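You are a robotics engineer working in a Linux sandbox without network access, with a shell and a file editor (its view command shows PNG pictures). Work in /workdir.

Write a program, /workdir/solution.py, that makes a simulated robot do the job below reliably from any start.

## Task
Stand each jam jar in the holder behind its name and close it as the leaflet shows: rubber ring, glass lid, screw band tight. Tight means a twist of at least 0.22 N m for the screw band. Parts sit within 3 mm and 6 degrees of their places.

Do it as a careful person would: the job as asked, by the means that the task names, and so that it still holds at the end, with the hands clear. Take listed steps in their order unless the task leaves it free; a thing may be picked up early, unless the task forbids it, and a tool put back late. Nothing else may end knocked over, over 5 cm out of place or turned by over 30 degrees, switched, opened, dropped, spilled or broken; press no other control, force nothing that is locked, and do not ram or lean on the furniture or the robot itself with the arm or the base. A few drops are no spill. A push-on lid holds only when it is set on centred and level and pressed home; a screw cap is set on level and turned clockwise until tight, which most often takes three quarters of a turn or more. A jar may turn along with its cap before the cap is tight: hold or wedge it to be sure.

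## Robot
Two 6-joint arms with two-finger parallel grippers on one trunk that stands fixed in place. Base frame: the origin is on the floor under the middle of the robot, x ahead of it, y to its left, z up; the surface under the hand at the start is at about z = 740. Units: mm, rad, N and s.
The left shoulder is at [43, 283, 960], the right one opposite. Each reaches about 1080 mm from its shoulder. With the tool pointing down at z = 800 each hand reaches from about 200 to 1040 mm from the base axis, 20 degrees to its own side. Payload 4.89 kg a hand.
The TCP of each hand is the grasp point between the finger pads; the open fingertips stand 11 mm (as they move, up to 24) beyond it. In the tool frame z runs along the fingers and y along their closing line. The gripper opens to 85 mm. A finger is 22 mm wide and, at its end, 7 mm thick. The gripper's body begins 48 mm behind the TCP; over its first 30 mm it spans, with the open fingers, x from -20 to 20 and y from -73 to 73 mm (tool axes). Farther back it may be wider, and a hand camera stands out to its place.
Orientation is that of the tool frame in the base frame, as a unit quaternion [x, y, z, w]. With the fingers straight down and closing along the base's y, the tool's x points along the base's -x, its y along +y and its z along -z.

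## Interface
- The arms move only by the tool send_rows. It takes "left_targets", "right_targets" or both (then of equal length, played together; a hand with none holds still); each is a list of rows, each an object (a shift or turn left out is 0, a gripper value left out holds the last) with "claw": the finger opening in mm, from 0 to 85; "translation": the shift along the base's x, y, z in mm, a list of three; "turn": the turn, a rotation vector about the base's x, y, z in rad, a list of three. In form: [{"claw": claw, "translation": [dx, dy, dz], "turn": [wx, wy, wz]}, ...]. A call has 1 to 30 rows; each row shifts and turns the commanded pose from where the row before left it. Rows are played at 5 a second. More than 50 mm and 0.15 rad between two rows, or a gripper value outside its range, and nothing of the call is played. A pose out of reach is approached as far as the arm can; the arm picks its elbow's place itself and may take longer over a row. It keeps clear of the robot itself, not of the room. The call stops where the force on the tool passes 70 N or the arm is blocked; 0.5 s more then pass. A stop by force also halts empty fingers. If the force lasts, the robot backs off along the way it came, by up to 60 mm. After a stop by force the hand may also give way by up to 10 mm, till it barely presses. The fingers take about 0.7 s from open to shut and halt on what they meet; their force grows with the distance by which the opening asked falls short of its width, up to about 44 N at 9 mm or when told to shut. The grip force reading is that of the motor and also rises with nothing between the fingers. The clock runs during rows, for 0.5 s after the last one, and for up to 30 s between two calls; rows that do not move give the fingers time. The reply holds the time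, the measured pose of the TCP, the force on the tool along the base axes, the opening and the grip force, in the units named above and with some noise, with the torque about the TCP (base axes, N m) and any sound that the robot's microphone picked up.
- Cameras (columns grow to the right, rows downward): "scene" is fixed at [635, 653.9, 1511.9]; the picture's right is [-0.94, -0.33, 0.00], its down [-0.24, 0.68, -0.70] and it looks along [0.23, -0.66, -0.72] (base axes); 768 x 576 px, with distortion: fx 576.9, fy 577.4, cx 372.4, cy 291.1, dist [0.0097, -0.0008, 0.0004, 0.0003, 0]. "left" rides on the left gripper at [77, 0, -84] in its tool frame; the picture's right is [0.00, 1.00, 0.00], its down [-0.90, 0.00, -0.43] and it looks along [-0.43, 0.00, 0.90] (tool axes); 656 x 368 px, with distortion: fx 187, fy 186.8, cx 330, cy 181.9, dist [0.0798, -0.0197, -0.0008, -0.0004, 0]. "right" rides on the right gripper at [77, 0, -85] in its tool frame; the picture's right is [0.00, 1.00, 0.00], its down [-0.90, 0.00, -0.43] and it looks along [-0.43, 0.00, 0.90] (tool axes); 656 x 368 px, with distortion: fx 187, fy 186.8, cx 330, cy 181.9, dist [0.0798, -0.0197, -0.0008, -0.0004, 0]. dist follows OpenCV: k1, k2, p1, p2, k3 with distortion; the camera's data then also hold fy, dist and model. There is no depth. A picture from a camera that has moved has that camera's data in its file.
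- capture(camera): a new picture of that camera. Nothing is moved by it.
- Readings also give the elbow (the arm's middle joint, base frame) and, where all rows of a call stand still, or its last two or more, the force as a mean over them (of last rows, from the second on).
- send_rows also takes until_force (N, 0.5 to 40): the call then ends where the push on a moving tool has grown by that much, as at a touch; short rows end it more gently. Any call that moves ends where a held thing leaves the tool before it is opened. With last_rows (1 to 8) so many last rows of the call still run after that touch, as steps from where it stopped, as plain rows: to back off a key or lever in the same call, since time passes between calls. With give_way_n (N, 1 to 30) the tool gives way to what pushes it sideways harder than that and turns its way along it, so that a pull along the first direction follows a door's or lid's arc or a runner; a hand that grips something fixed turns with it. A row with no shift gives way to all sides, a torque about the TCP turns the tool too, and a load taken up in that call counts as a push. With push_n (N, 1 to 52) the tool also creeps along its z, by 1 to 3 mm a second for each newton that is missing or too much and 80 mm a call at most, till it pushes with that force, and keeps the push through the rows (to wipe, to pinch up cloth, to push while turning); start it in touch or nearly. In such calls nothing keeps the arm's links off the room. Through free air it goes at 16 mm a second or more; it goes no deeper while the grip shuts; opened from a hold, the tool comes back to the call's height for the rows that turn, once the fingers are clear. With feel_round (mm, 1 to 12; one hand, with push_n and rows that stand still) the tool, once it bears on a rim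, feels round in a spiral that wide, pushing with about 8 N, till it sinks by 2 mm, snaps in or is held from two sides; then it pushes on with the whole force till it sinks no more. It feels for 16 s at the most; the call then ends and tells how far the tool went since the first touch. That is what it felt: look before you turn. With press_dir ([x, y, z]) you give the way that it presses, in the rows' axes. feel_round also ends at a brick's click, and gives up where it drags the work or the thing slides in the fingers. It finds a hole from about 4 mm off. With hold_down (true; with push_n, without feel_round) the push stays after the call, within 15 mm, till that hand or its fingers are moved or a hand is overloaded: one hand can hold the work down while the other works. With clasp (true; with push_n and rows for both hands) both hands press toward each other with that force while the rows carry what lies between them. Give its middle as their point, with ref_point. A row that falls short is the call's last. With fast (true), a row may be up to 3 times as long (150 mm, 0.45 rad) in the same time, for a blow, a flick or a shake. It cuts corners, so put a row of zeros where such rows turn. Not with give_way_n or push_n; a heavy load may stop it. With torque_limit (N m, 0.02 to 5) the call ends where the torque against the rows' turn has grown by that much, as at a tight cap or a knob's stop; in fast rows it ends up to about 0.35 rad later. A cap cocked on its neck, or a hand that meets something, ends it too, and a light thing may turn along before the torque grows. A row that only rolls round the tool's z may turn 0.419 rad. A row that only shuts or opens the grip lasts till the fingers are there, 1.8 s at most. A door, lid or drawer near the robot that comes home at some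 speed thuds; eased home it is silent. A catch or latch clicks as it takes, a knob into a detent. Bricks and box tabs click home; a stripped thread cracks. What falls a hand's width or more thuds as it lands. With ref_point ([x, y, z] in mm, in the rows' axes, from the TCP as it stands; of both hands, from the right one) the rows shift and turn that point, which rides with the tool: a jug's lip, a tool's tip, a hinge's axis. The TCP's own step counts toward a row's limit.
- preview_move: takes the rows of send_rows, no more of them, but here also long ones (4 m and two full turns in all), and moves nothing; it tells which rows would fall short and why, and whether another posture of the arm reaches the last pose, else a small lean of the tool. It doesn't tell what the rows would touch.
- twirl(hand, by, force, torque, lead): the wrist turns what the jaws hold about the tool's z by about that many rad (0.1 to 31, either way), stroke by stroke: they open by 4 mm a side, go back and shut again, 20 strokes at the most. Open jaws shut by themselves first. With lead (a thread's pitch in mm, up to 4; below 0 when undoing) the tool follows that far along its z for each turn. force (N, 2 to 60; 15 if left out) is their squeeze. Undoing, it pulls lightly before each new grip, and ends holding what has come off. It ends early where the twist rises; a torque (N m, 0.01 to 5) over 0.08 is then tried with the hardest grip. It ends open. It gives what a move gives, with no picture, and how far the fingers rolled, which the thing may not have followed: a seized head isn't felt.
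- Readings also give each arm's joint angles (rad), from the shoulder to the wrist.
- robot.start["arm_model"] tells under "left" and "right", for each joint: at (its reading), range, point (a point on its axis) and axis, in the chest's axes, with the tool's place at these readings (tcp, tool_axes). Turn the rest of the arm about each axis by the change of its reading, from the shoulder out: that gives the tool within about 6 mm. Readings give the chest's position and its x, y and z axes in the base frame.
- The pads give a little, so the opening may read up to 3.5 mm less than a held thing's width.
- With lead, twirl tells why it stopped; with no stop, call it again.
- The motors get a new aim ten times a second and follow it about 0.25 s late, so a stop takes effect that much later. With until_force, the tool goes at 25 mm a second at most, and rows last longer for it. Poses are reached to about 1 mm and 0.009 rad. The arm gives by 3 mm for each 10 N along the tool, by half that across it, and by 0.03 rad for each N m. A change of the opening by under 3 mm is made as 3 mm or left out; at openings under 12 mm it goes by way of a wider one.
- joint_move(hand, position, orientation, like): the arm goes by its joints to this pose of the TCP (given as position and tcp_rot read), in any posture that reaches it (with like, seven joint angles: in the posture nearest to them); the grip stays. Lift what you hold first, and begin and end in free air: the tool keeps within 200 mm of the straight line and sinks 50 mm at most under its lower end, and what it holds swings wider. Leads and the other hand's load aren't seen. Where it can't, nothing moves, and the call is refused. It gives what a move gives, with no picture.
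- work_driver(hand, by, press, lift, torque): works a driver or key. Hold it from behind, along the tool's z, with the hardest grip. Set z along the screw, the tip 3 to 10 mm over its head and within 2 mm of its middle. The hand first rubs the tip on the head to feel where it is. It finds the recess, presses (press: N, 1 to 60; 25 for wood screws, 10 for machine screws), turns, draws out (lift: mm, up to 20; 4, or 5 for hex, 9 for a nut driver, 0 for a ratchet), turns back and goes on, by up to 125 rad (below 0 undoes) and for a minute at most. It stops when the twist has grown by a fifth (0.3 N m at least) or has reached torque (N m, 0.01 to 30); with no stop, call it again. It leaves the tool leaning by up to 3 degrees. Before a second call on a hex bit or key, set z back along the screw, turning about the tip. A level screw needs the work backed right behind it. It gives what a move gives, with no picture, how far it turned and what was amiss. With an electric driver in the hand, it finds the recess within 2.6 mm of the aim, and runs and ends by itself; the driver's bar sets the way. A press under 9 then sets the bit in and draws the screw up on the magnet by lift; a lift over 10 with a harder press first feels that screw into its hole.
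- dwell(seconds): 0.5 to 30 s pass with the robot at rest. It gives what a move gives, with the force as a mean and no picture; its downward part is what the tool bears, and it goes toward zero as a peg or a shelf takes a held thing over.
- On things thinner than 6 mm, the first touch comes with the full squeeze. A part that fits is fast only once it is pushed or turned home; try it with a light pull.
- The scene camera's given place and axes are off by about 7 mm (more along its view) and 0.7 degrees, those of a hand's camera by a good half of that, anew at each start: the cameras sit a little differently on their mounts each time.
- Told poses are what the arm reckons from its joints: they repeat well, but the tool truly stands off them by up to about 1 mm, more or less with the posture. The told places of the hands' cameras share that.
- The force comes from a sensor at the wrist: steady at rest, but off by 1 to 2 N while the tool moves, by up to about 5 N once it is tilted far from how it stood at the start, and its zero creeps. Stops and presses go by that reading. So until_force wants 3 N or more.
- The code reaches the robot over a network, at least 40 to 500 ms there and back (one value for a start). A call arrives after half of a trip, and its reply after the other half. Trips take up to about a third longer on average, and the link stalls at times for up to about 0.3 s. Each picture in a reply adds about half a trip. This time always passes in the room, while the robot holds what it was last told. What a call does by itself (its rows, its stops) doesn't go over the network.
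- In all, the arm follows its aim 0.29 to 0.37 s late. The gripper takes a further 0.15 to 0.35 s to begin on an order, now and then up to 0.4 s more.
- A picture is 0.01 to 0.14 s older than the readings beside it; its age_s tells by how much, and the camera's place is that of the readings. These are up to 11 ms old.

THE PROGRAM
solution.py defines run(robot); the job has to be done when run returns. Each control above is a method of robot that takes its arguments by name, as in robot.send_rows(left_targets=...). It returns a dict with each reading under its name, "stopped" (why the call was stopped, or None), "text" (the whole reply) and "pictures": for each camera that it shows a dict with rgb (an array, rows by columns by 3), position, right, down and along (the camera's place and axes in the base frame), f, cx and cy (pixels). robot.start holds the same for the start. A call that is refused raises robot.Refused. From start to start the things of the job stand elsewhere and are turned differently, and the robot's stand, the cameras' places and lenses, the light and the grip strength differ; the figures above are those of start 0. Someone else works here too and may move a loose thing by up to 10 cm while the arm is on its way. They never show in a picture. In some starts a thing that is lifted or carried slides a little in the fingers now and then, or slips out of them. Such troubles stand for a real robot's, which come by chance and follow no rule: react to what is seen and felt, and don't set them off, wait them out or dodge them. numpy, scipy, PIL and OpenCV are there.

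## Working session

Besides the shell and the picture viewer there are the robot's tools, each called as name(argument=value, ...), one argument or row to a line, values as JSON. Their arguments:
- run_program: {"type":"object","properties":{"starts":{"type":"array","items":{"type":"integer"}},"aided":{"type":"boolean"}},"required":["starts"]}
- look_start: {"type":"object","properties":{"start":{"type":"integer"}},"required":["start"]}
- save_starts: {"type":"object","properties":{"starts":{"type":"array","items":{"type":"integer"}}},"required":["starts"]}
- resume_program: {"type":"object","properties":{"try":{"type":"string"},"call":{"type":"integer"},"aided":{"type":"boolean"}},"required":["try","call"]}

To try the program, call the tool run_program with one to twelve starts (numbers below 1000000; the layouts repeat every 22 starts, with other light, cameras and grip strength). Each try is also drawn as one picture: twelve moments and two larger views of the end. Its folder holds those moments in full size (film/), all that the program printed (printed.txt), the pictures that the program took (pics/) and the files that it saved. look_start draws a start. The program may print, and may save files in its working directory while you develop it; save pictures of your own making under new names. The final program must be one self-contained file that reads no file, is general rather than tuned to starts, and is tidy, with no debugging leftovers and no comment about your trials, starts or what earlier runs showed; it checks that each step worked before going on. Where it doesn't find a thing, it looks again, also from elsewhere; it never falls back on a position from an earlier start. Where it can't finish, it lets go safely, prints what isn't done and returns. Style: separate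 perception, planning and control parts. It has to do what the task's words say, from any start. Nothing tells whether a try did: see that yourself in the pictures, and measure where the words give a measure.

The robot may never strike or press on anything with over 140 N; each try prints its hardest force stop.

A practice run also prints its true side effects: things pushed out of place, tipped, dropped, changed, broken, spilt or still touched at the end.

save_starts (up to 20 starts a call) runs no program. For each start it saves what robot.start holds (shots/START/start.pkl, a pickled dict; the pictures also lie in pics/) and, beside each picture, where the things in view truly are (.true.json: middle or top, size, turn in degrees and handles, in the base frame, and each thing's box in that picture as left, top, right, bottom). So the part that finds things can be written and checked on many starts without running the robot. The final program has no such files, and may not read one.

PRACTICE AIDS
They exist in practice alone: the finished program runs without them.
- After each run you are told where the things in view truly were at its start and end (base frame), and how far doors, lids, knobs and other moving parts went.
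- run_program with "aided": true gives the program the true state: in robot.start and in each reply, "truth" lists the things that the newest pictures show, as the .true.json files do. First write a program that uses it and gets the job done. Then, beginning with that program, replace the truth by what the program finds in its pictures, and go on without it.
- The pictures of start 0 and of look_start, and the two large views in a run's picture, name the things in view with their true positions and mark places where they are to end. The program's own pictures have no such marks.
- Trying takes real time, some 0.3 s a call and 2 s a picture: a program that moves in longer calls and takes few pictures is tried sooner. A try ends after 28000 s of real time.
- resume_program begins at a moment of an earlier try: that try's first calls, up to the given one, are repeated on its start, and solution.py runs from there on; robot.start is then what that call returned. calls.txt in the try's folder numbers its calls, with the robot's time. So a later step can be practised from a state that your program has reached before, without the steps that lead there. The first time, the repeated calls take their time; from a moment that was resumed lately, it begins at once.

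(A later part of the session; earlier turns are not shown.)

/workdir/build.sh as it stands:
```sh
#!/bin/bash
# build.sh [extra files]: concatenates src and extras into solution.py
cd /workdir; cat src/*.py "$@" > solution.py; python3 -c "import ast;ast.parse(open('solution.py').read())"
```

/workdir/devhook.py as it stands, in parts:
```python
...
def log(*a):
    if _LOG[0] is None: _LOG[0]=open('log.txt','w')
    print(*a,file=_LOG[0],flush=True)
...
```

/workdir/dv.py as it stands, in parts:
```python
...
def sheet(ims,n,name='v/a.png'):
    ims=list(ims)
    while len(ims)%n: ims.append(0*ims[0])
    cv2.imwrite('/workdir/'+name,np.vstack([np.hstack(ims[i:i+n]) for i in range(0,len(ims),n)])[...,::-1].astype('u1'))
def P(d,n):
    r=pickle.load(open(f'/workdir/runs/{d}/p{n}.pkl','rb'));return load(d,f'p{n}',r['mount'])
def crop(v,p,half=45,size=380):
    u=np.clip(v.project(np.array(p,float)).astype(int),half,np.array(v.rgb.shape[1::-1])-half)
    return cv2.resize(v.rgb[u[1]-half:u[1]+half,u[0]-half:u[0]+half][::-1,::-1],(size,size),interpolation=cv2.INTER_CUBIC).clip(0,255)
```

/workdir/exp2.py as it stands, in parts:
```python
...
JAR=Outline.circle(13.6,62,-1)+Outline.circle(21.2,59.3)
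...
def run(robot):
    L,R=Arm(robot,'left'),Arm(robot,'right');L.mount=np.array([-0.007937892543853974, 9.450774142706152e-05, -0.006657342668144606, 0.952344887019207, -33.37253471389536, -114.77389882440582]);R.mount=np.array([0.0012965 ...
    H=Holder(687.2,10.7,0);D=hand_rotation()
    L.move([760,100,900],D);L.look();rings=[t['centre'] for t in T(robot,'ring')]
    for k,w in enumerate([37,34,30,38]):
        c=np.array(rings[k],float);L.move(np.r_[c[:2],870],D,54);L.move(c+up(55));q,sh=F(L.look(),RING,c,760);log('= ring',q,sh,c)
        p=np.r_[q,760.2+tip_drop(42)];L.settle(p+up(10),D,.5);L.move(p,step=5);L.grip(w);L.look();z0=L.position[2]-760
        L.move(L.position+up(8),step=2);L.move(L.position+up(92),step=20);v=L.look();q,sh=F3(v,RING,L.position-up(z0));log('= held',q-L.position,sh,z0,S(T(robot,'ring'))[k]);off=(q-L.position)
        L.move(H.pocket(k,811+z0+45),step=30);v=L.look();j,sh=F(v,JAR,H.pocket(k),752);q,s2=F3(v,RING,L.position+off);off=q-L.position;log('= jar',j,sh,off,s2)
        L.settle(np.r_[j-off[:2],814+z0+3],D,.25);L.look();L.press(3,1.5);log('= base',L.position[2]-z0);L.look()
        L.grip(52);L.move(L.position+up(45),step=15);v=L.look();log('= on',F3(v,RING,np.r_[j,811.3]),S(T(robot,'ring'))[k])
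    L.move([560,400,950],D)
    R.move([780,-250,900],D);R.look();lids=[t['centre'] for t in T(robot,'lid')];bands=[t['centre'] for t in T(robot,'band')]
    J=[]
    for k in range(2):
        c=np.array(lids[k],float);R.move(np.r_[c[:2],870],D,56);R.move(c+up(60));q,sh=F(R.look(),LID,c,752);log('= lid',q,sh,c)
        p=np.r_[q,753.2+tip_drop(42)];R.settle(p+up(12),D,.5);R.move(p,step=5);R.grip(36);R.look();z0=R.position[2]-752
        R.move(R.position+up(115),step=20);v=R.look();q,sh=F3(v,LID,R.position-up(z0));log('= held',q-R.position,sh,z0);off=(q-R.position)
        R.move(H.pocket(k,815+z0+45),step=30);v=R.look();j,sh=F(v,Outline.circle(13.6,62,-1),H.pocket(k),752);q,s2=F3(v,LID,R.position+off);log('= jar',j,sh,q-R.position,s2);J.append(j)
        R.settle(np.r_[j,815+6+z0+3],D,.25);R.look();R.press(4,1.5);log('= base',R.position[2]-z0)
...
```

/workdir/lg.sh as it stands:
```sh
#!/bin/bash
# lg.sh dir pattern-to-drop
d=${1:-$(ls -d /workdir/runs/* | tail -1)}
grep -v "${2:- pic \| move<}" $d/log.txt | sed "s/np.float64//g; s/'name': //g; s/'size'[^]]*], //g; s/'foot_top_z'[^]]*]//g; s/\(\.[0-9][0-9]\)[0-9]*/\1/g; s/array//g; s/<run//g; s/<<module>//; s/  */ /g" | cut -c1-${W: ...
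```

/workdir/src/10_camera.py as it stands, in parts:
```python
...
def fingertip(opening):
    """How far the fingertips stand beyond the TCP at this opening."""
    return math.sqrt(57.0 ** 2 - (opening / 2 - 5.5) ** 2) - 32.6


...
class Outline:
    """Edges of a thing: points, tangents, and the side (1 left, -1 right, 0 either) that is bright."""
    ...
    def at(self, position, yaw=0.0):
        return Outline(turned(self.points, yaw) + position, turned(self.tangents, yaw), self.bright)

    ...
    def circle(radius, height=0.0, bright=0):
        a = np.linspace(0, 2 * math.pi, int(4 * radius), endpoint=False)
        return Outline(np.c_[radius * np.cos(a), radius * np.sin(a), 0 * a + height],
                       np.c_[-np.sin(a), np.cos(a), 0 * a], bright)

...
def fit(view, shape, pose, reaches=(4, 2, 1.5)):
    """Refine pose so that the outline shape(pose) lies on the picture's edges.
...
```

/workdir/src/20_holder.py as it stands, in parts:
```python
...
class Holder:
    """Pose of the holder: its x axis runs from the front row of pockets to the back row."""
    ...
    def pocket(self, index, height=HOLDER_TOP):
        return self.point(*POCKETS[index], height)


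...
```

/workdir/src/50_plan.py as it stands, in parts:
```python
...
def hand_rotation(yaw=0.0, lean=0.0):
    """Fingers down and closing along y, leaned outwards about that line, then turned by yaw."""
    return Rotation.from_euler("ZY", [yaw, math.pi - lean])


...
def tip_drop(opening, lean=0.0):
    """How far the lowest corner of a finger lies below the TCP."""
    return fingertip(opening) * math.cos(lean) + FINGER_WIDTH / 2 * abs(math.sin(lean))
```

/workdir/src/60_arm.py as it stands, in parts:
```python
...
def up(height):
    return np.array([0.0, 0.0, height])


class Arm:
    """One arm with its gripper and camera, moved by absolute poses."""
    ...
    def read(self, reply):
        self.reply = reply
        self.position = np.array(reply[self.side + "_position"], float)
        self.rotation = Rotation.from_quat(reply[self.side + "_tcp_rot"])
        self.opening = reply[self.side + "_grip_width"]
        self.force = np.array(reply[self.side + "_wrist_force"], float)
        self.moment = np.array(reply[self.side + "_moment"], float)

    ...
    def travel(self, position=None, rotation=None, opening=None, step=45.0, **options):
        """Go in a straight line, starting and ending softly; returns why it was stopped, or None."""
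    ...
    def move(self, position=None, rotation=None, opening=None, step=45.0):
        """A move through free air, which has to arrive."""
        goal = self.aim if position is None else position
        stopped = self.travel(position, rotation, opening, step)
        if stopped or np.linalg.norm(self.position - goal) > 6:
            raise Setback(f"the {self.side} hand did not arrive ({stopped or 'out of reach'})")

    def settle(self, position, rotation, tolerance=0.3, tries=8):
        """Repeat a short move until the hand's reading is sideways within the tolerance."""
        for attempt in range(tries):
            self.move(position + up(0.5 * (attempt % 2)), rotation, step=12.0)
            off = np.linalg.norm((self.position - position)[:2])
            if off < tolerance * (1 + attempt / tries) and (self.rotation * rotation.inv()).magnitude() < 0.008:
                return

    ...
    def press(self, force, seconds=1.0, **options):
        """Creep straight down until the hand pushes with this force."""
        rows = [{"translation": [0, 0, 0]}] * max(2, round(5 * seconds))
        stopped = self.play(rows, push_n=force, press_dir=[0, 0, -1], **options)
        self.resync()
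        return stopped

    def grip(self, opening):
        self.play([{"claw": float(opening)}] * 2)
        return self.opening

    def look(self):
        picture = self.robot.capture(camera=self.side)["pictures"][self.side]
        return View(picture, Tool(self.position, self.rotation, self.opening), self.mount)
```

View /workdir/start0/pics/000_scene.png

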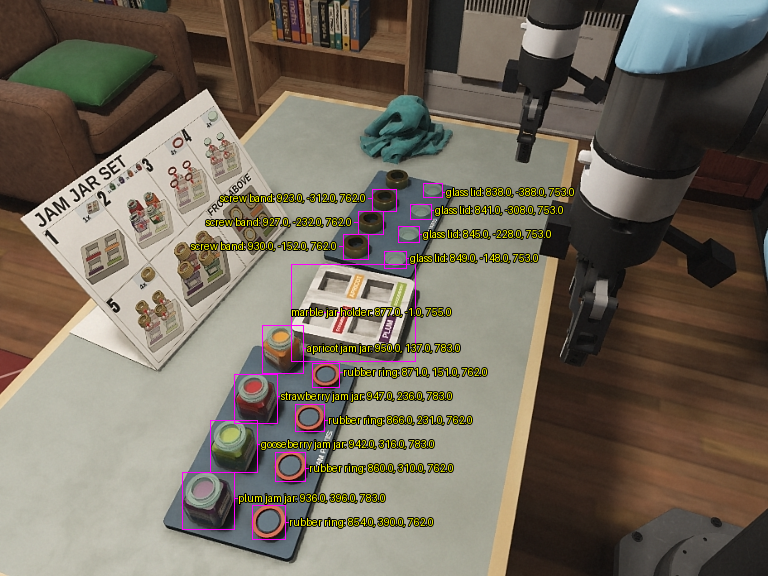

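```bash
cd /workdir && cat > t5.py <<'E'
from dv import *
ims=[]
for d,n in (('011_start1',5),('011_start1',9),('010_start1',10),('010_start1',34)):
    v=P(d,n);print(v.tool.position,v.tool.opening)
    c=[841.4,391.5,762] if n!=34 else [848,312,762]
    ims.append(crop(v,c,55,600))
sheet(ims,2)
E
python3 t5.py
```

```text
[840.6 392.  817. ] 54.3
[841.4 391.  782.5] 42.4
[841.8 391.3 783.5] 42.4
[847.5 311.7 782.9] 42.4
```

View /workdir/v/a.png

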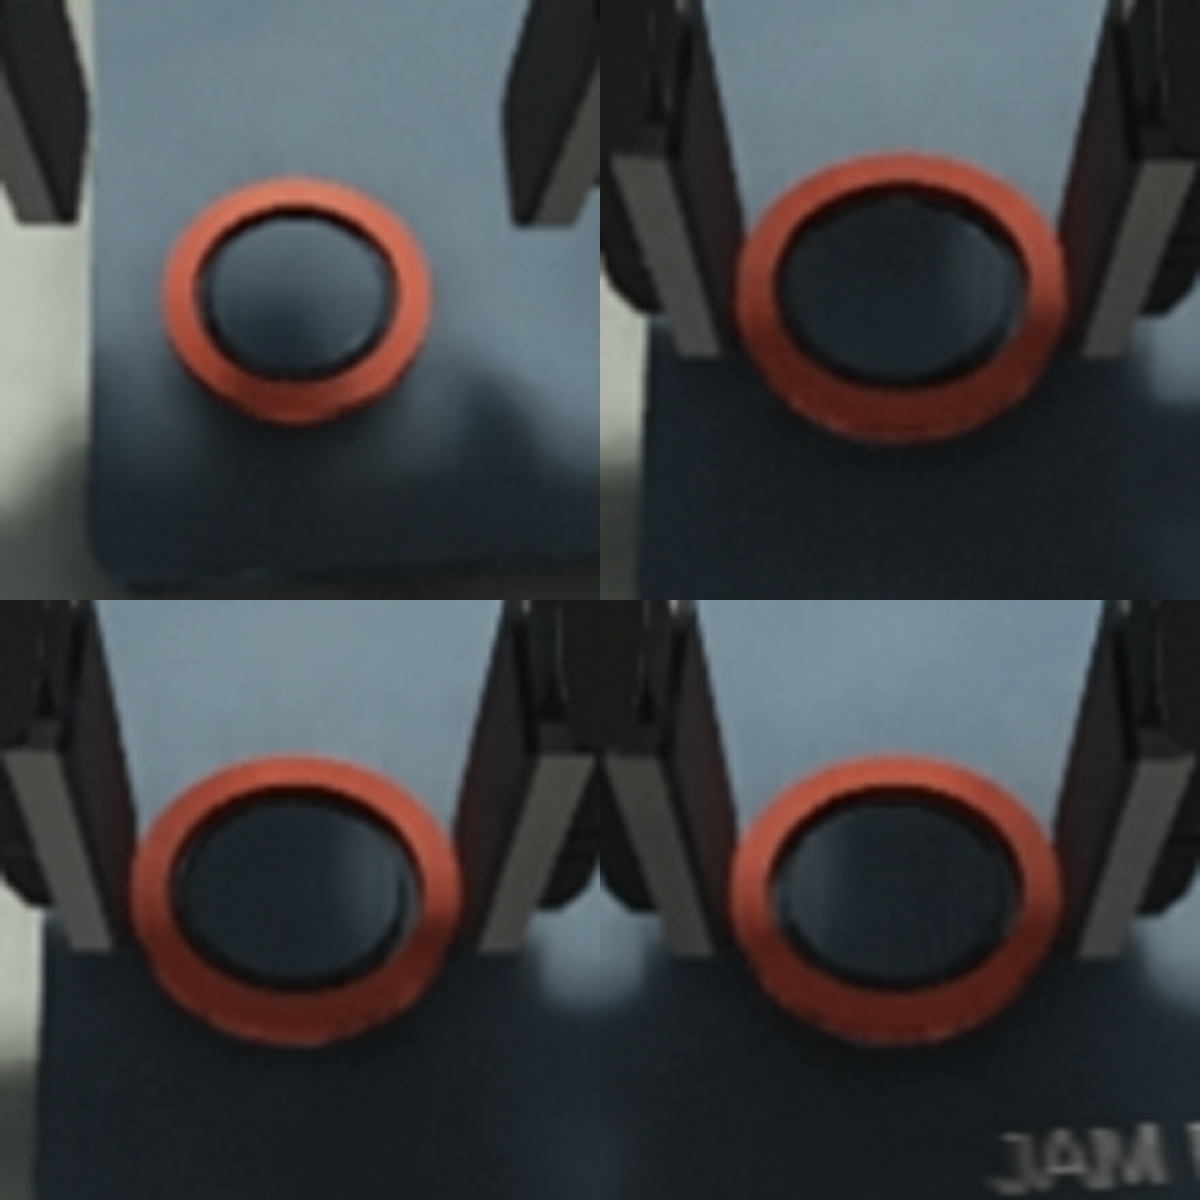

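```bash
cd /workdir && cat > exp3.py <<'E'
def T(robot,n): return [t for t in robot.truth if n in t['name']]
def S(ts): return [(t['centre'],t['tilt']) for t in ts]
RING=Outline.circle(21.2,4,1)+Outline.circle(16.35,4,-1)
def F(v,o,c,z):
    q,sh=fit(v,lambda p:o.at([p[0],p[1],z]),c[:2]);return q,sh
def F3(v,o,c):
    q,sh=fit(v,lambda p:o.at(p),c);return q,sh
def near(robot,n,c): return min(S(T(robot,n)),key=lambda t:np.linalg.norm(np.array(t[0])-c))
def run(robot):
    L,R=Arm(robot,'left'),Arm(robot,'right');L.mount=np.array([-0.007937892543853974, 9.450774142706152e-05, -0.006657342668144606, 0.952344887019207, -33.37253471389536, -114.77389882440582]);R.mount=np.array([0.0012965707340194257, 0.00010330057999356734, 0.0008990046116526622, 3.513943059787632, -28.086493376158508, -113.3579363210038])
    H=Holder(687.2,10.7,0);D=hand_rotation()
    L.move([760,100,900],D);L.look();rings=[t['centre'] for t in T(robot,'ring')]
    L.move([800,312,900],D,85);L.move([850,312,840],hand_rotation(0,.8),85);L.move([860,312,795]);L.look();L.move([800,312,900]);L.move(None,D)
    for k,(z,w) in enumerate([(754,36),(757,36),(759,36),(760.5,0)]):
        c=np.array(rings[k],float);L.move(np.r_[c[:2],870],D,54);L.move(c+up(55));q,sh=F(L.look(),RING,c,760);log('= ring',q,sh,c)
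        p=np.r_[q,z+tip_drop(42)];L.settle(p+up(12),D,.5);L.move(p,step=5);L.grip(w);L.look();z0=L.position[2]-760
        for i in range(4):
            log('= lift',L.travel(L.aim+up(2.5),step=2),L.position,L.opening,L.force);v=L.look();log(near(robot,'ring',c),F3(v,RING,L.position-up(z0)))
        L.move(L.position+up(20));L.look();log(near(robot,'ring',c));L.move(p);L.grip(54);L.move(p+up(60))
E
./build.sh exp3.py devhook.py
```

```text
(no output)
```

resume_program(
  try="runs/009_start1",
  call=128,
  aided=true,
)

```text
start 1: the program crashed; ended at 271 s after 26 calls; force stops 1, the hardest at 70 N; side effects: jam ring0 is still touched; picture: runs/012_start1/film.png
truly, at the start (base frame, mm): marble jar holder middle [906.0, 11.0, 755.0], turned -89.0 degrees; strawberry jam jar middle [935.0, 239.0, 783.0], turned -86.0 degrees; apricot jam jar middle [942.0, 159.0, 783.0], turned -86.0 degrees; plum jam jar middle [923.0, 398.0, 783.0], turned -86.0 degrees; gooseberry jam jar middle [929.0, 318.0, 783.0], turned -86.0 degrees; rubber ring middle [841.0, 392.0, 762.0], turned -86.0 degrees; rubber ring middle [848.0, 312.0, 762.0], turned -86.0 degrees; rubber ring middle [854.0, 232.0, 762.0], turned -86.0 degrees; rubber ring middle [860.0, 153.0, 762.0], turned -86.0 degrees; glass lid middle [795.0, -175.0, 753.0], turned -74.0 degrees; glass lid middle [816.0, -252.0, 753.0], turned -74.0 degrees; glass lid middle [838.0, -329.0, 753.0], turned -74.0 degrees; glass lid middle [860.0, -406.0, 753.0], turned -74.0 degrees; screw band middle [874.0, -153.0, 762.0], turned -164.0 degrees; screw band middle [895.0, -230.0, 762.0], turned -164.0 degrees; screw band middle [917.0, -307.0, 762.0], turned -164.0 degrees
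truly, at the end (base frame, mm): marble jar holder middle [687.0, 11.0, 755.0], turned -90.0 degrees; strawberry jam jar middle [738.0, 52.0, 783.0], turned -90.0 degrees; apricot jam jar middle [737.0, -30.0, 783.0], turned -89.0 degrees; plum jam jar middle [657.0, 52.0, 783.0], turned -90.0 degrees; gooseberry jam jar middle [657.0, -30.0, 783.0], turned -89.0 degrees; rubber ring middle [841.0, 392.0, 762.0], turned -86.0 degrees; rubber ring middle [848.0, 312.0, 762.0], turned -86.0 degrees; rubber ring middle [854.0, 232.0, 762.0], turned -86.0 degrees; rubber ring middle [860.0, 152.0, 762.0], turned -86.0 degrees; glass lid middle [795.0, -175.0, 753.0], turned -74.0 degrees; glass lid middle [816.0, -252.0, 753.0], turned -74.0 degrees; glass lid middle [838.0, -329.0, 753.0], turned -74.0 degrees; glass lid middle [860.0, -406.0, 753.0], turned -74.0 degrees; screw band middle [874.0, -153.0, 762.0], turned -164.0 degrees; screw band middle [895.0, -230.0, 762.0], turned -164.0 degrees; screw band middle [917.0, -307.0, 762.0], turned -164.0 degrees
Traceback (most recent call last):
  File "solution.py", line 519, in run
    try: _inner(_Proxy(robot))
         ~~~~~~^^^^^^^^^^^^^^^
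  File "solution.py", line 486, in run
    L.move(L.position+up(20));L.look();log(near(robot,'ring',c));L.move(p);L.grip(54);L.move(p+up(60))
                                                                 ~~~~~~^^^
  File "solution.py", line 438, in move
    raise Setback(f"the {self.side} hand did not arrive ({stopped or 'out of reach'})")
<run_path>.Setback: the left hand did not arrive (stopped in row 2 (left hand): the force on the tool passed its limit at 70 N (the readings are from after the stop); the commanded pose is now the measured one)
```

```bash
cd /workdir && ./lg.sh runs/012_start1 "move<" | head -30; cat > t5.py <<'E'
from dv import *
import os
ns=sorted(int(f[1:-4]) for f in os.listdir('runs/012_start1') if f.endswith('.pkl'))
ims=[]
for n in ns[1:]:
    v=P('012_start1',n);print(n,v.tool.position,v.tool.opening)
    c=[841.4,391.5,762] if n!=ns[1] else [848,312,762]
    ims.append(crop(v,c,55,400))
sheet(ims,3)
E
python3 t5.py
```

```text
#2 pic left look
#6 pic left look
#11 pic left look
= ring [841.7 391.34] 0.93 [841. 392. 762.]
#14 t258.8 l grip [841.8, 391.0, 776.1] [-0.2, 0.0, 0.0] F [-0.2, 0.1, 0.8] Mz 0.03 w 42.0 17.6 
#15 pic left look
#16 t260.9 l run [841.9, 391.0, 778.2] [-0.2, 0.0, 0.0] F [-0.1, -0.1, 0.3] Mz 0.02 w 41.6 15.9 
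= lift None [841.9 391. 778.2] 41.6 [-0.1 -0.1 0.3]
#17 pic left look
([841.0, 391.0, 763.0], 1) (([841.43, 391.01, 761.89]), (0.68))
#18 t262.9 l run [841.7, 391.1, 781.2] [-0.2, -0.1, 0.0] F [-0.3, -0.3, 0.5] Mz 0.01 w 35.9 1.1 stopped in row 4 (left hand): the held thing left the tool; the commanded pose is now the measured one
= lift stopped in row 4 (left hand): the held thing left the tool; the commanded pose is now the measured one [841.7 391.1 781.2] 35.9 [-0.3 -0.3 0.5]
#19 pic left look
([841.0, 392.0, 763.0], 0) (([853.07, 390.95, 742.15]), (0.51))
#20 t265.1 l run [841.7, 391.1, 783.4] [-0.2, -0.1, 0.0] F [-0.3, -0.2, -0.1] Mz 0.01 w 35.9 1.1 
= lift None [841.7 391.1 783.4] 35.9 [-0.3 -0.2 -0.1]
#21 pic left look
([841.0, 392.0, 764.0], 0) (([843.35, 391.09, 764.39]), (0.30))
#22 t267.2 l run [841.9, 391.5, 786.4] [-0.2, -0.1, 0.0] F [0.3, -0.2, 0.3] Mz 0.02 w 35.1 0.0 
= lift None [841.9 391.5 786.4] 35.1 [ 0.3 -0.2 0.3]
#23 pic left look
([841.0, 392.0, 762.0], 0) (([848.73, 391.79, 761.24]), (0.29))
#25 pic left look
([841.0, 392.0, 762.0], 0)
Traceback (most recent call last):
 File "solution.py", line 519, in run
 try: _inner(_Proxy(robot))
 ~~~~~~^^^^^^^^^^^^^^^
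 File "solution.py", line 486, in run
 L.move(L.position+up(20));L.look();log(near(robot,'ring',c));L.move(p);L.grip(54);L.move(p+up(60))
6 [859.7 312.  794.6] 85.1
11 [841.2 392.  816.8] 54.3
15 [841.8 391.  776.1] 42.0
17 [841.9 391.  778.2] 41.6
19 [841.7 391.1 781.2] 35.9
21 [841.7 391.1 783.4] 35.9
23 [841.9 391.5 786.4] 35.1
25 [841.7 391.3 806. ] 35.1
```

View /workdir/v/a.png

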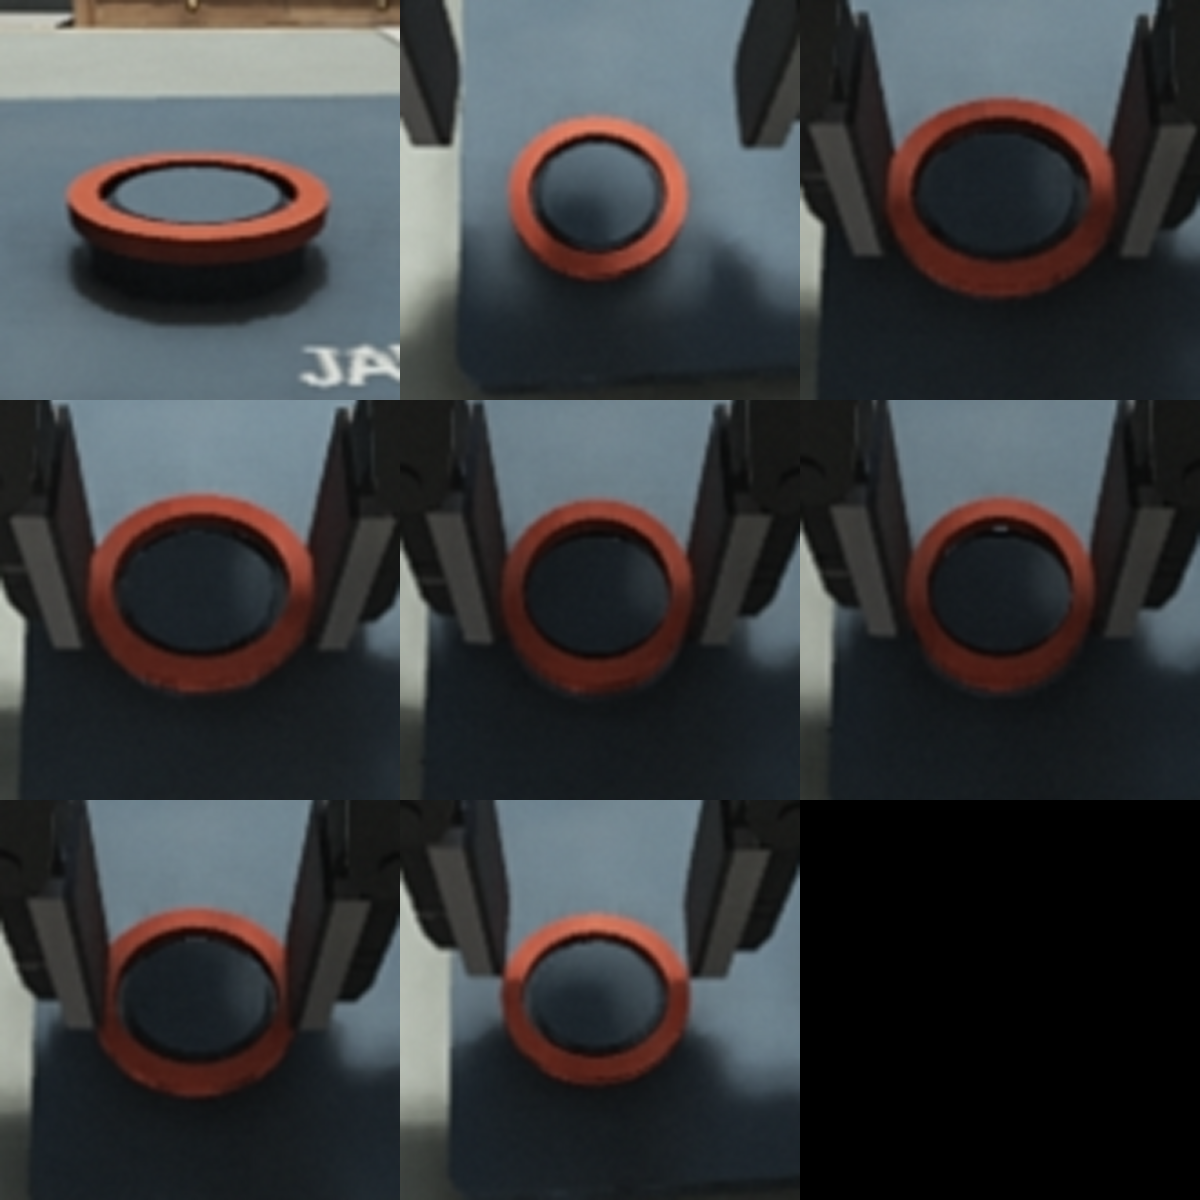

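```bash
cd /workdir
python3 - <<'E'
s=open('exp3.py').read()
s=s[:s.index("    L.move([800,312,900],D,85)")]
s+='''    for k,(z,w) in enumerate([(753.5,41.5),(753.5,40),(753.5,38),(757,30),(760.3,20)]):
        c=np.array(rings[k%3],float);L.move(np.r_[c[:2],870],D,54);L.move(c+up(55));q,sh=F(L.look(),RING,c,760);log('= ring',z,w,q,sh,c)
        p=np.r_[q,z+tip_drop(42)];L.settle(p+up(12),D,.5);L.move(p,step=5);L.grip(w);z0=L.position[2]-760
        for dz in (4,4,20):
            log('= lift',L.travel(L.aim+up(dz),step=4),L.position,L.opening,L.force);v=L.look();t=near(robot,'ring',c);log(t)
        if t[0][2]>770: L.travel(p+up(2.5),step=4);L.look()
        L.grip(54);L.move(p+up(60));L.look();log('end',near(robot,'ring',c))
    c=np.array(rings[3],float);L.move(np.r_[c[:2],870],D,54);L.move(c+up(55));q,sh=F(L.look(),RING,c,760)
    L.move(np.r_[q,800],D,0);L.press(4,2);log('peg top',L.position[2]-fingertip(0));L.look();L.move(np.r_[q,800])
    L.move(np.r_[q+[0,17],800],D,0);L.press(4,2);log('ring top',L.position[2]-fingertip(0));L.move(np.r_[q+[0,17],800]);L.grip(16)
    L.settle(np.r_[q+[0,16.5],792],D);L.press(3,1.5);L.look();L.grip(0);L.look()
    for dz in (4,4,20):
        log('= lift',L.travel(L.aim+up(dz),step=4),L.position,L.opening,L.force);v=L.look();t=near(robot,'ring',c);log(t)
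'''
open('exp3.py','w').write(s)
E
./build.sh exp3.py devhook.py
```

```text
(no output)
```

resume_program(
  try="runs/009_start1",
  call=128,
  aided=true,
)

```text
start 1: the program ran to its end; ended at 386 s after 113 calls; force stops 0; side effects: none; picture: runs/013_start1/film.png
truly, at the start (base frame, mm): marble jar holder middle [906.0, 11.0, 755.0], turned -89.0 degrees; strawberry jam jar middle [935.0, 239.0, 783.0], turned -86.0 degrees; apricot jam jar middle [942.0, 159.0, 783.0], turned -86.0 degrees; plum jam jar middle [923.0, 398.0, 783.0], turned -86.0 degrees; gooseberry jam jar middle [929.0, 318.0, 783.0], turned -86.0 degrees; rubber ring middle [841.0, 392.0, 762.0], turned -86.0 degrees; rubber ring middle [848.0, 312.0, 762.0], turned -86.0 degrees; rubber ring middle [854.0, 232.0, 762.0], turned -86.0 degrees; rubber ring middle [860.0, 153.0, 762.0], turned -86.0 degrees; glass lid middle [795.0, -175.0, 753.0], turned -74.0 degrees; glass lid middle [816.0, -252.0, 753.0], turned -74.0 degrees; glass lid middle [838.0, -329.0, 753.0], turned -74.0 degrees; glass lid middle [860.0, -406.0, 753.0], turned -74.0 degrees; screw band middle [874.0, -153.0, 762.0], turned -164.0 degrees; screw band middle [895.0, -230.0, 762.0], turned -164.0 degrees; screw band middle [917.0, -307.0, 762.0], turned -164.0 degrees
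truly, at the end (base frame, mm): marble jar holder middle [687.0, 11.0, 755.0], turned -90.0 degrees; strawberry jam jar middle [738.0, 52.0, 783.0], turned -90.0 degrees; apricot jam jar middle [737.0, -30.0, 783.0], turned -89.0 degrees; plum jam jar middle [657.0, 52.0, 783.0], turned -90.0 degrees; gooseberry jam jar middle [657.0, -30.0, 783.0], turned -89.0 degrees; rubber ring middle [841.0, 382.0, 761.0], turned 74.0 degrees; rubber ring middle [848.0, 312.0, 762.0], turned -103.0 degrees; rubber ring middle [854.0, 232.0, 762.0], turned -85.0 degrees; rubber ring middle [860.0, 152.0, 762.0], turned -84.0 degrees; glass lid middle [795.0, -175.0, 753.0], turned -74.0 degrees; glass lid middle [816.0, -252.0, 753.0], turned -74.0 degrees; glass lid middle [838.0, -329.0, 753.0], turned -74.0 degrees; glass lid middle [860.0, -406.0, 753.0], turned -74.0 degrees; screw band middle [874.0, -153.0, 762.0], turned -164.0 degrees; screw band middle [895.0, -230.0, 762.0], turned -164.0 degrees; screw band middle [917.0, -307.0, 762.0], turned -164.0 degrees
```

```bash
cd /workdir && W=200 ./lg.sh "" " pic \| move<\| run " | head -90
```

```text
= ring 753.5 41.5 [841.42 391.52] 0.94 [841. 392. 762.]
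#9 t249.2 l grip [841.5, 391.1, 775.8] [0.0, 0.0, 0.1] F [0.0, -0.3, 0.9] Mz 0.03 w 42.0 1.8 
#10 t250.5 l run [841.8, 391.2, 780.0] [0.0, 0.0, 0.1] F [0.0, -0.2, 0.0] Mz 0.02 w 41.6 0.6 
= lift None [841.8 391.2 780. ] 41.6 [ 0. -0.2 0. ]
([841.0, 392.0, 764.0], 1)
#12 t252.2 l run [841.5, 391.2, 784.2] [0.0, 0.0, 0.1] F [-0.2, -0.3, -0.2] Mz 0.02 w 41.6 0.3 
= lift None [841.5 391.2 784.2] 41.6 [-0.2 -0.3 -0.2]
([841.0, 392.0, 768.0], 1)
#14 t255.0 l run [841.4, 391.1, 803.5] [0.0, 0.0, 0.1] F [-0.1, -0.3, 0.0] Mz 0.01 w 41.6 0.7 
= lift None [841.4 391.1 803.5] 41.6 [-0.1 -0.3 0. ]
([841.0, 392.0, 787.0], 1)
#16 t258.1 l run [841.3, 391.3, 778.6] [0.0, 0.0, 0.1] F [0.1, -0.4, 0.9] Mz 0.01 w 42.0 1.5 
#18 t260.2 l grip [841.4, 391.3, 778.7] [0.0, 0.0, 0.1] F [0.2, -0.3, 0.8] Mz 0.0 w 54.0 0.1 
end ([841.0, 392.0, 762.0], 0)
= ring 753.5 40 [847.61 311.7 ] 0.99 [848. 312. 762.]
#26 t271.5 l grip [847.4, 311.9, 775.4] [0.0, 0.0, 0.1] F [0.4, -0.2, 1.1] Mz 0.02 w 42.0 5.1 
#27 t272.6 l run [847.2, 311.8, 779.9] [0.0, 0.0, 0.1] F [0.2, -0.5, 0.3] Mz 0.0 w 40.1 0.7 stopped in row 2 (left hand): the held thing left the tool; the commanded pose is now the measured one
= lift stopped in row 2 (left hand): the held thing left the tool; the commanded pose is now the measured one [847.2 311.8 779.9] 40.1 [ 0.2 -0.5 0.3]
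([848.0, 312.0, 767.0], 5)
#29 t274.4 l run [847.4, 311.9, 783.5] [0.0, 0.0, 0.1] F [0.0, -0.3, 0.1] Mz 0.02 w 40.5 0.4 
= lift None [847.4 311.9 783.5] 40.5 [ 0. -0.3 0.1]
([848.0, 312.0, 767.0], 5)
#31 t277.0 l run [847.3, 312.0, 803.5] [0.0, 0.0, 0.1] F [0.2, -0.7, -0.1] Mz 0.02 w 40.5 0.8 
= lift None [847.3 312. 803.5] 40.5 [ 0.2 -0.7 -0.1]
([848.0, 312.0, 787.0], 5)
#33 t280.1 l run [847.3, 311.7, 779.3] [0.0, 0.0, 0.2] F [0.5, -0.4, 2.6] Mz 0.01 w 42.0 3.9 
#35 t282.4 l grip [847.3, 312.0, 777.9] [0.0, 0.0, 0.2] F [0.1, -0.4, 1.3] Mz 0.01 w 54.3 0.1 
end ([848.0, 312.0, 762.0], 0)
= ring 753.5 38 [853.64 231.82] 0.86 [854. 232. 762.]
#44 t295.1 l grip [853.8, 232.1, 775.4] [0.0, 0.0, 0.1] F [0.1, -0.5, 0.8] Mz 0.02 w 42.0 11.1 
#45 t296.4 l run [853.9, 232.1, 779.5] [0.0, 0.0, 0.2] F [0.1, -0.6, 0.1] Mz 0.03 w 41.2 8.1 
= lift None [853.9 232.1 779.5] 41.2 [ 0.1 -0.6 0.1]
([854.0, 232.0, 763.0], 0)
#47 t298.0 l run [853.9, 231.9, 783.5] [0.0, 0.0, 0.2] F [-0.2, -0.3, 0.1] Mz 0.01 w 41.2 7.4 stopped in row 2 (left hand): the held thing left the tool; the commanded pose is now the measured one
= lift stopped in row 2 (left hand): the held thing left the tool; the commanded pose is now the measured one [853.9 231.9 783.5] 41.2 [-0.2 -0.3 0.1]
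([854.0, 232.0, 763.0], 1)
#49 t299.8 l run [854.1, 231.8, 795.6] [0.0, 0.0, 0.1] F [0.0, -0.4, 0.1] Mz 0.0 w 37.6 0.1 stopped in row 4 (left hand): the held thing left the tool; the commanded pose is now the measured one
= lift stopped in row 4 (left hand): the held thing left the tool; the commanded pose is now the measured one [854.1 231.8 795.6] 37.6 [ 0. -0.4 0.1]
([853.0, 233.0, 762.0], 0)
#51 t301.9 l grip [854.1, 231.7, 795.7] [0.0, 0.0, 0.1] F [0.0, -0.3, 0.0] Mz 0.0 w 54.3 0.1 
end ([853.0, 233.0, 762.0], 0)
= ring 757 30 [841.31 391.19] 0.95 [841. 392. 762.]
#59 t313.4 l grip [841.4, 390.9, 779.3] [0.0, 0.0, 0.2] F [0.1, -0.6, 1.8] Mz 0.01 w 42.0 30.1 
#60 t315.1 l run [840.9, 391.0, 785.6] [-0.0, -0.1, 0.2] F [-0.6, 0.5, 3.8] Mz 0.01 w 26.4 4.4 stopped in row 2 (left hand): the held thing left the tool; the commanded pose is now the measured one
= lift stopped in row 2 (left hand): the held thing left the tool; the commanded pose is now the measured one [840.9 391. 785.6] 26.4 [-0.6 0.5 3.8]
([840.0, 387.0, 782.0], 120)
#62 t316.8 l run [840.9, 391.3, 787.5] [-0.0, -0.2, 0.2] F [-0.1, -0.6, 0.6] Mz 0.0 w 30.4 0.1 
= lift None [840.9 391.3 787.5] 30.4 [-0.1 -0.6 0.6]
([840.0, 387.0, 782.0], 118)
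#64 t319.4 l run [840.8, 391.0, 807.8] [-0.0, -0.2, 0.2] F [-0.2, -0.2, 0.3] Mz 0.01 w 30.4 0.0 
= lift None [840.8 391. 807.8] 30.4 [-0.2 -0.2 0.3]
([840.0, 387.0, 782.0], 118)
#66 t322.5 l run [840.8, 391.3, 783.3] [-0.1, -0.2, 0.2] F [-1.4, -0.2, 5.8] Mz 0.0 w 30.4 0.1 
#68 t325.0 l grip [840.8, 391.3, 783.4] [-0.0, -0.1, 0.2] F [-0.5, -0.6, 0.9] Mz 0.03 w 54.3 0.1 
end ([840.0, 379.0, 761.0], 160)
= ring 760.3 20 [848.29 311.39] 0.95 [848. 312. 762.]
#76 t336.3 l grip [848.1, 311.1, 782.3] [-0.0, -0.2, 0.3] F [-0.1, -0.8, 1.4] Mz 0.04 w 42.0 28.9 
#77 t338.2 l run [848.6, 311.4, 786.7] [-0.0, -0.3, 0.1] F [-0.2, -0.3, 1.6] Mz 0.0 w 23.6 11.1 
= lift None [848.6 311.4 786.7] 23.6 [-0.2 -0.3 1.6]
([848.0, 312.0, 765.0], 1)
#79 t339.9 l run [848.7, 311.6, 790.3] [0.0, -0.2, 0.0] F [-0.3, -0.7, 0.6] Mz -0.01 w 21.7 4.0 
= lift None [848.7 311.6 790.3] 21.7 [-0.3 -0.7 0.6]
([848.0, 312.0, 768.0], 1)
#81 t342.6 l run [848.6, 311.3, 810.9] [-0.0, -0.2, 0.1] F [-0.3, -0.8, 0.0] Mz 0.02 w 21.7 3.2 
= lift None [848.6 311.3 810.9] 21.7 [-0.3 -0.8 0. ]
([848.0, 312.0, 789.0], 1)
#83 t345.7 l run [848.4, 311.6, 786.7] [0.0, -0.2, 0.0] F [-0.8, -0.2, 4.8] Mz 0.02 w 21.7 3.8 
#85 t348.5 l grip [848.3, 311.6, 786.7] [0.0, -0.2, 0.0] F [0.0, -0.5, 0.8] Mz 0.02 w 54.0 0.1 
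end ([848.0, 312.0, 762.0], 0)
#92 t359.7 l press [860.5, 152.5, 793.5] [-0.0, -0.1, 0.3] F [-0.2, -0.6, 1.4] Mz 0.04 w 0.0 24.2 
peg top 769.36
#96 t365.6 l press [859.6, 168.4, 790.8] [-0.0, 0.1, -0.3] F [0.0, -0.4, 0.8] Mz 0.04 w 0.0 23.8 
ring top 766.66
#98 t368.5 l grip [860.5, 169.0, 800.3] [-0.0, 0.1, -0.3] F [-0.5, -0.4, 0.1] Mz 0.01 w 16.0 0.0 
#104 t377.4 l press [860.4, 168.1, 787.2] [-0.0, -0.1, 0.2] F [0.0, -0.5, 2.0] Mz 0.02 w 16.0 0.1 
#106 t379.7 l grip [860.2, 168.0, 787.5] [-0.0, -0.1, 0.2] F [-0.1, -0.4, 3.6] Mz 0.03 w 0.0 24.3 
#108 t381.4 l run [860.4, 168.3, 790.5] [-0.0, -0.1, 0.2] F [-0.2, -0.2, 0.4] Mz 0.02 w 0.0 24.0 
= lift None [860.4 168.3 790.5] 0.0 [-0.2 -0.2 0.4]
([860.0, 152.0, 762.0], 0)
#110 t383.1 l run [860.1, 168.1, 794.5] [-0.0, -0.1, 0.2] F [-0.3, -0.4, 0.6] Mz 0.02 w 0.0 24.2 
= lift None [860.1 168.1 794.5] 0.0 [-0.3 -0.4 0.6]
([860.0, 152.0, 762.0], 0)
#112 t385.8 l run [860.0, 168.2, 814.8] [-0.0, -0.1, 0.2] F [-0.1, -0.4, 0.1] Mz -0.01 w 0.0 24.5 
= lift None [860. 168.2 814.8] 0.0 [-0.1 -0.4 0.1]
([860.0, 152.0, 762.0], 0)
```

```bash
cd /workdir
python3 - <<'E'
s=open('exp2.py').read()
a=s.index("    for k,w in enumerate([37");b=s.index("    L.move([560,400,950],D)")
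s=s[:a]+'''    for k,(z,miss) in enumerate([(756.5,(0,0)),(755,(0,0)),(756.5,(1,0)),(756.5,(0,1.2))]):
        c=np.array(rings[k],float);L.move(np.r_[c[:2],870],D,54);L.move(c+up(55));q,sh=F(L.look(),RING,c,760);log('= ring',q,sh,c)
        p=np.r_[q,z+tip_drop(42)];L.settle(p+up(12),D,.4);L.move(p,step=5);L.grip(41.5);z0=L.position[2]-760+2.5
        L.travel(L.aim+up(8),step=4);L.move(L.position+up(92),step=20);v=L.look();q,sh=F3(v,RING,L.position-up(z0));log('= held',q-L.position,sh,z0,S(T(robot,'ring'))[k],L.position,L.opening);off=(q-L.position)
        L.move(H.pocket(k,811+z0+45),step=30);v=L.look();j,sh=F(v,JAR,H.pocket(k),752);q,s2=F3(v,RING,L.position+off);off=q-L.position;log('= jar',j,sh,off,s2)
        L.settle(np.r_[j-off[:2]+miss,814+z0+3],D,.25);L.look();L.press(3,2.5);log('= base',L.position[2]+off[2],'tips',L.position[2]-fingertip(41.6));L.look()
        L.grip(52);L.move(L.position+up(45),step=15);v=L.look();log('= on',F3(v,RING,np.r_[j,811.3]),F(v,Outline.circle(13.6,62,-1),H.pocket(k),752),S(T(robot,'ring'))[k])
'''+s[b:]
open('exp2.py','w').write(s)
E
./build.sh exp2.py devhook.py
```

```text
(no output)
```

resume_program(
  try="runs/009_start1",
  call=128,
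  aided=true,
)

```text
start 1: the program ran to its end; ended at 603 s after 204 calls; force stops 0; side effects: none; picture: runs/014_start1/film.png
truly, at the start (base frame, mm): marble jar holder middle [906.0, 11.0, 755.0], turned -89.0 degrees; strawberry jam jar middle [935.0, 239.0, 783.0], turned -86.0 degrees; apricot jam jar middle [942.0, 159.0, 783.0], turned -86.0 degrees; plum jam jar middle [923.0, 398.0, 783.0], turned -86.0 degrees; gooseberry jam jar middle [929.0, 318.0, 783.0], turned -86.0 degrees; rubber ring middle [841.0, 392.0, 762.0], turned -86.0 degrees; rubber ring middle [848.0, 312.0, 762.0], turned -86.0 degrees; rubber ring middle [854.0, 232.0, 762.0], turned -86.0 degrees; rubber ring middle [860.0, 153.0, 762.0], turned -86.0 degrees; glass lid middle [795.0, -175.0, 753.0], turned -74.0 degrees; glass lid middle [816.0, -252.0, 753.0], turned -74.0 degrees; glass lid middle [838.0, -329.0, 753.0], turned -74.0 degrees; glass lid middle [860.0, -406.0, 753.0], turned -74.0 degrees; screw band middle [874.0, -153.0, 762.0], turned -164.0 degrees; screw band middle [895.0, -230.0, 762.0], turned -164.0 degrees; screw band middle [917.0, -307.0, 762.0], turned -164.0 degrees
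truly, at the end (base frame, mm): marble jar holder middle [687.0, 11.0, 755.0], turned -90.0 degrees; strawberry jam jar middle [737.0, 52.0, 783.0], turned -92.0 degrees; apricot jam jar middle [738.0, -30.0, 783.0], turned -90.0 degrees; plum jam jar middle [656.0, 52.0, 783.0], turned -90.0 degrees; gooseberry jam jar middle [657.0, -30.0, 783.0], turned -89.0 degrees; rubber ring middle [841.0, 392.0, 762.0], turned -85.0 degrees; rubber ring middle [736.0, 52.0, 814.0], turned -93.0 degrees; rubber ring middle [658.0, -30.0, 815.0], turned -86.0 degrees; rubber ring middle [860.0, 152.0, 762.0], turned -85.0 degrees; glass lid middle [738.0, -30.0, 816.0], turned -98.0 degrees; glass lid middle [737.0, 53.0, 817.0], turned -79.0 degrees; glass lid middle [838.0, -329.0, 753.0], turned -74.0 degrees; glass lid middle [860.0, -406.0, 753.0], turned -74.0 degrees; screw band middle [690.0, 12.0, 792.0], turned 60.0 degrees; screw band middle [737.0, 52.0, 819.0], turned -103.0 degrees; screw band middle [917.0, -307.0, 762.0], turned -164.0 degrees
```

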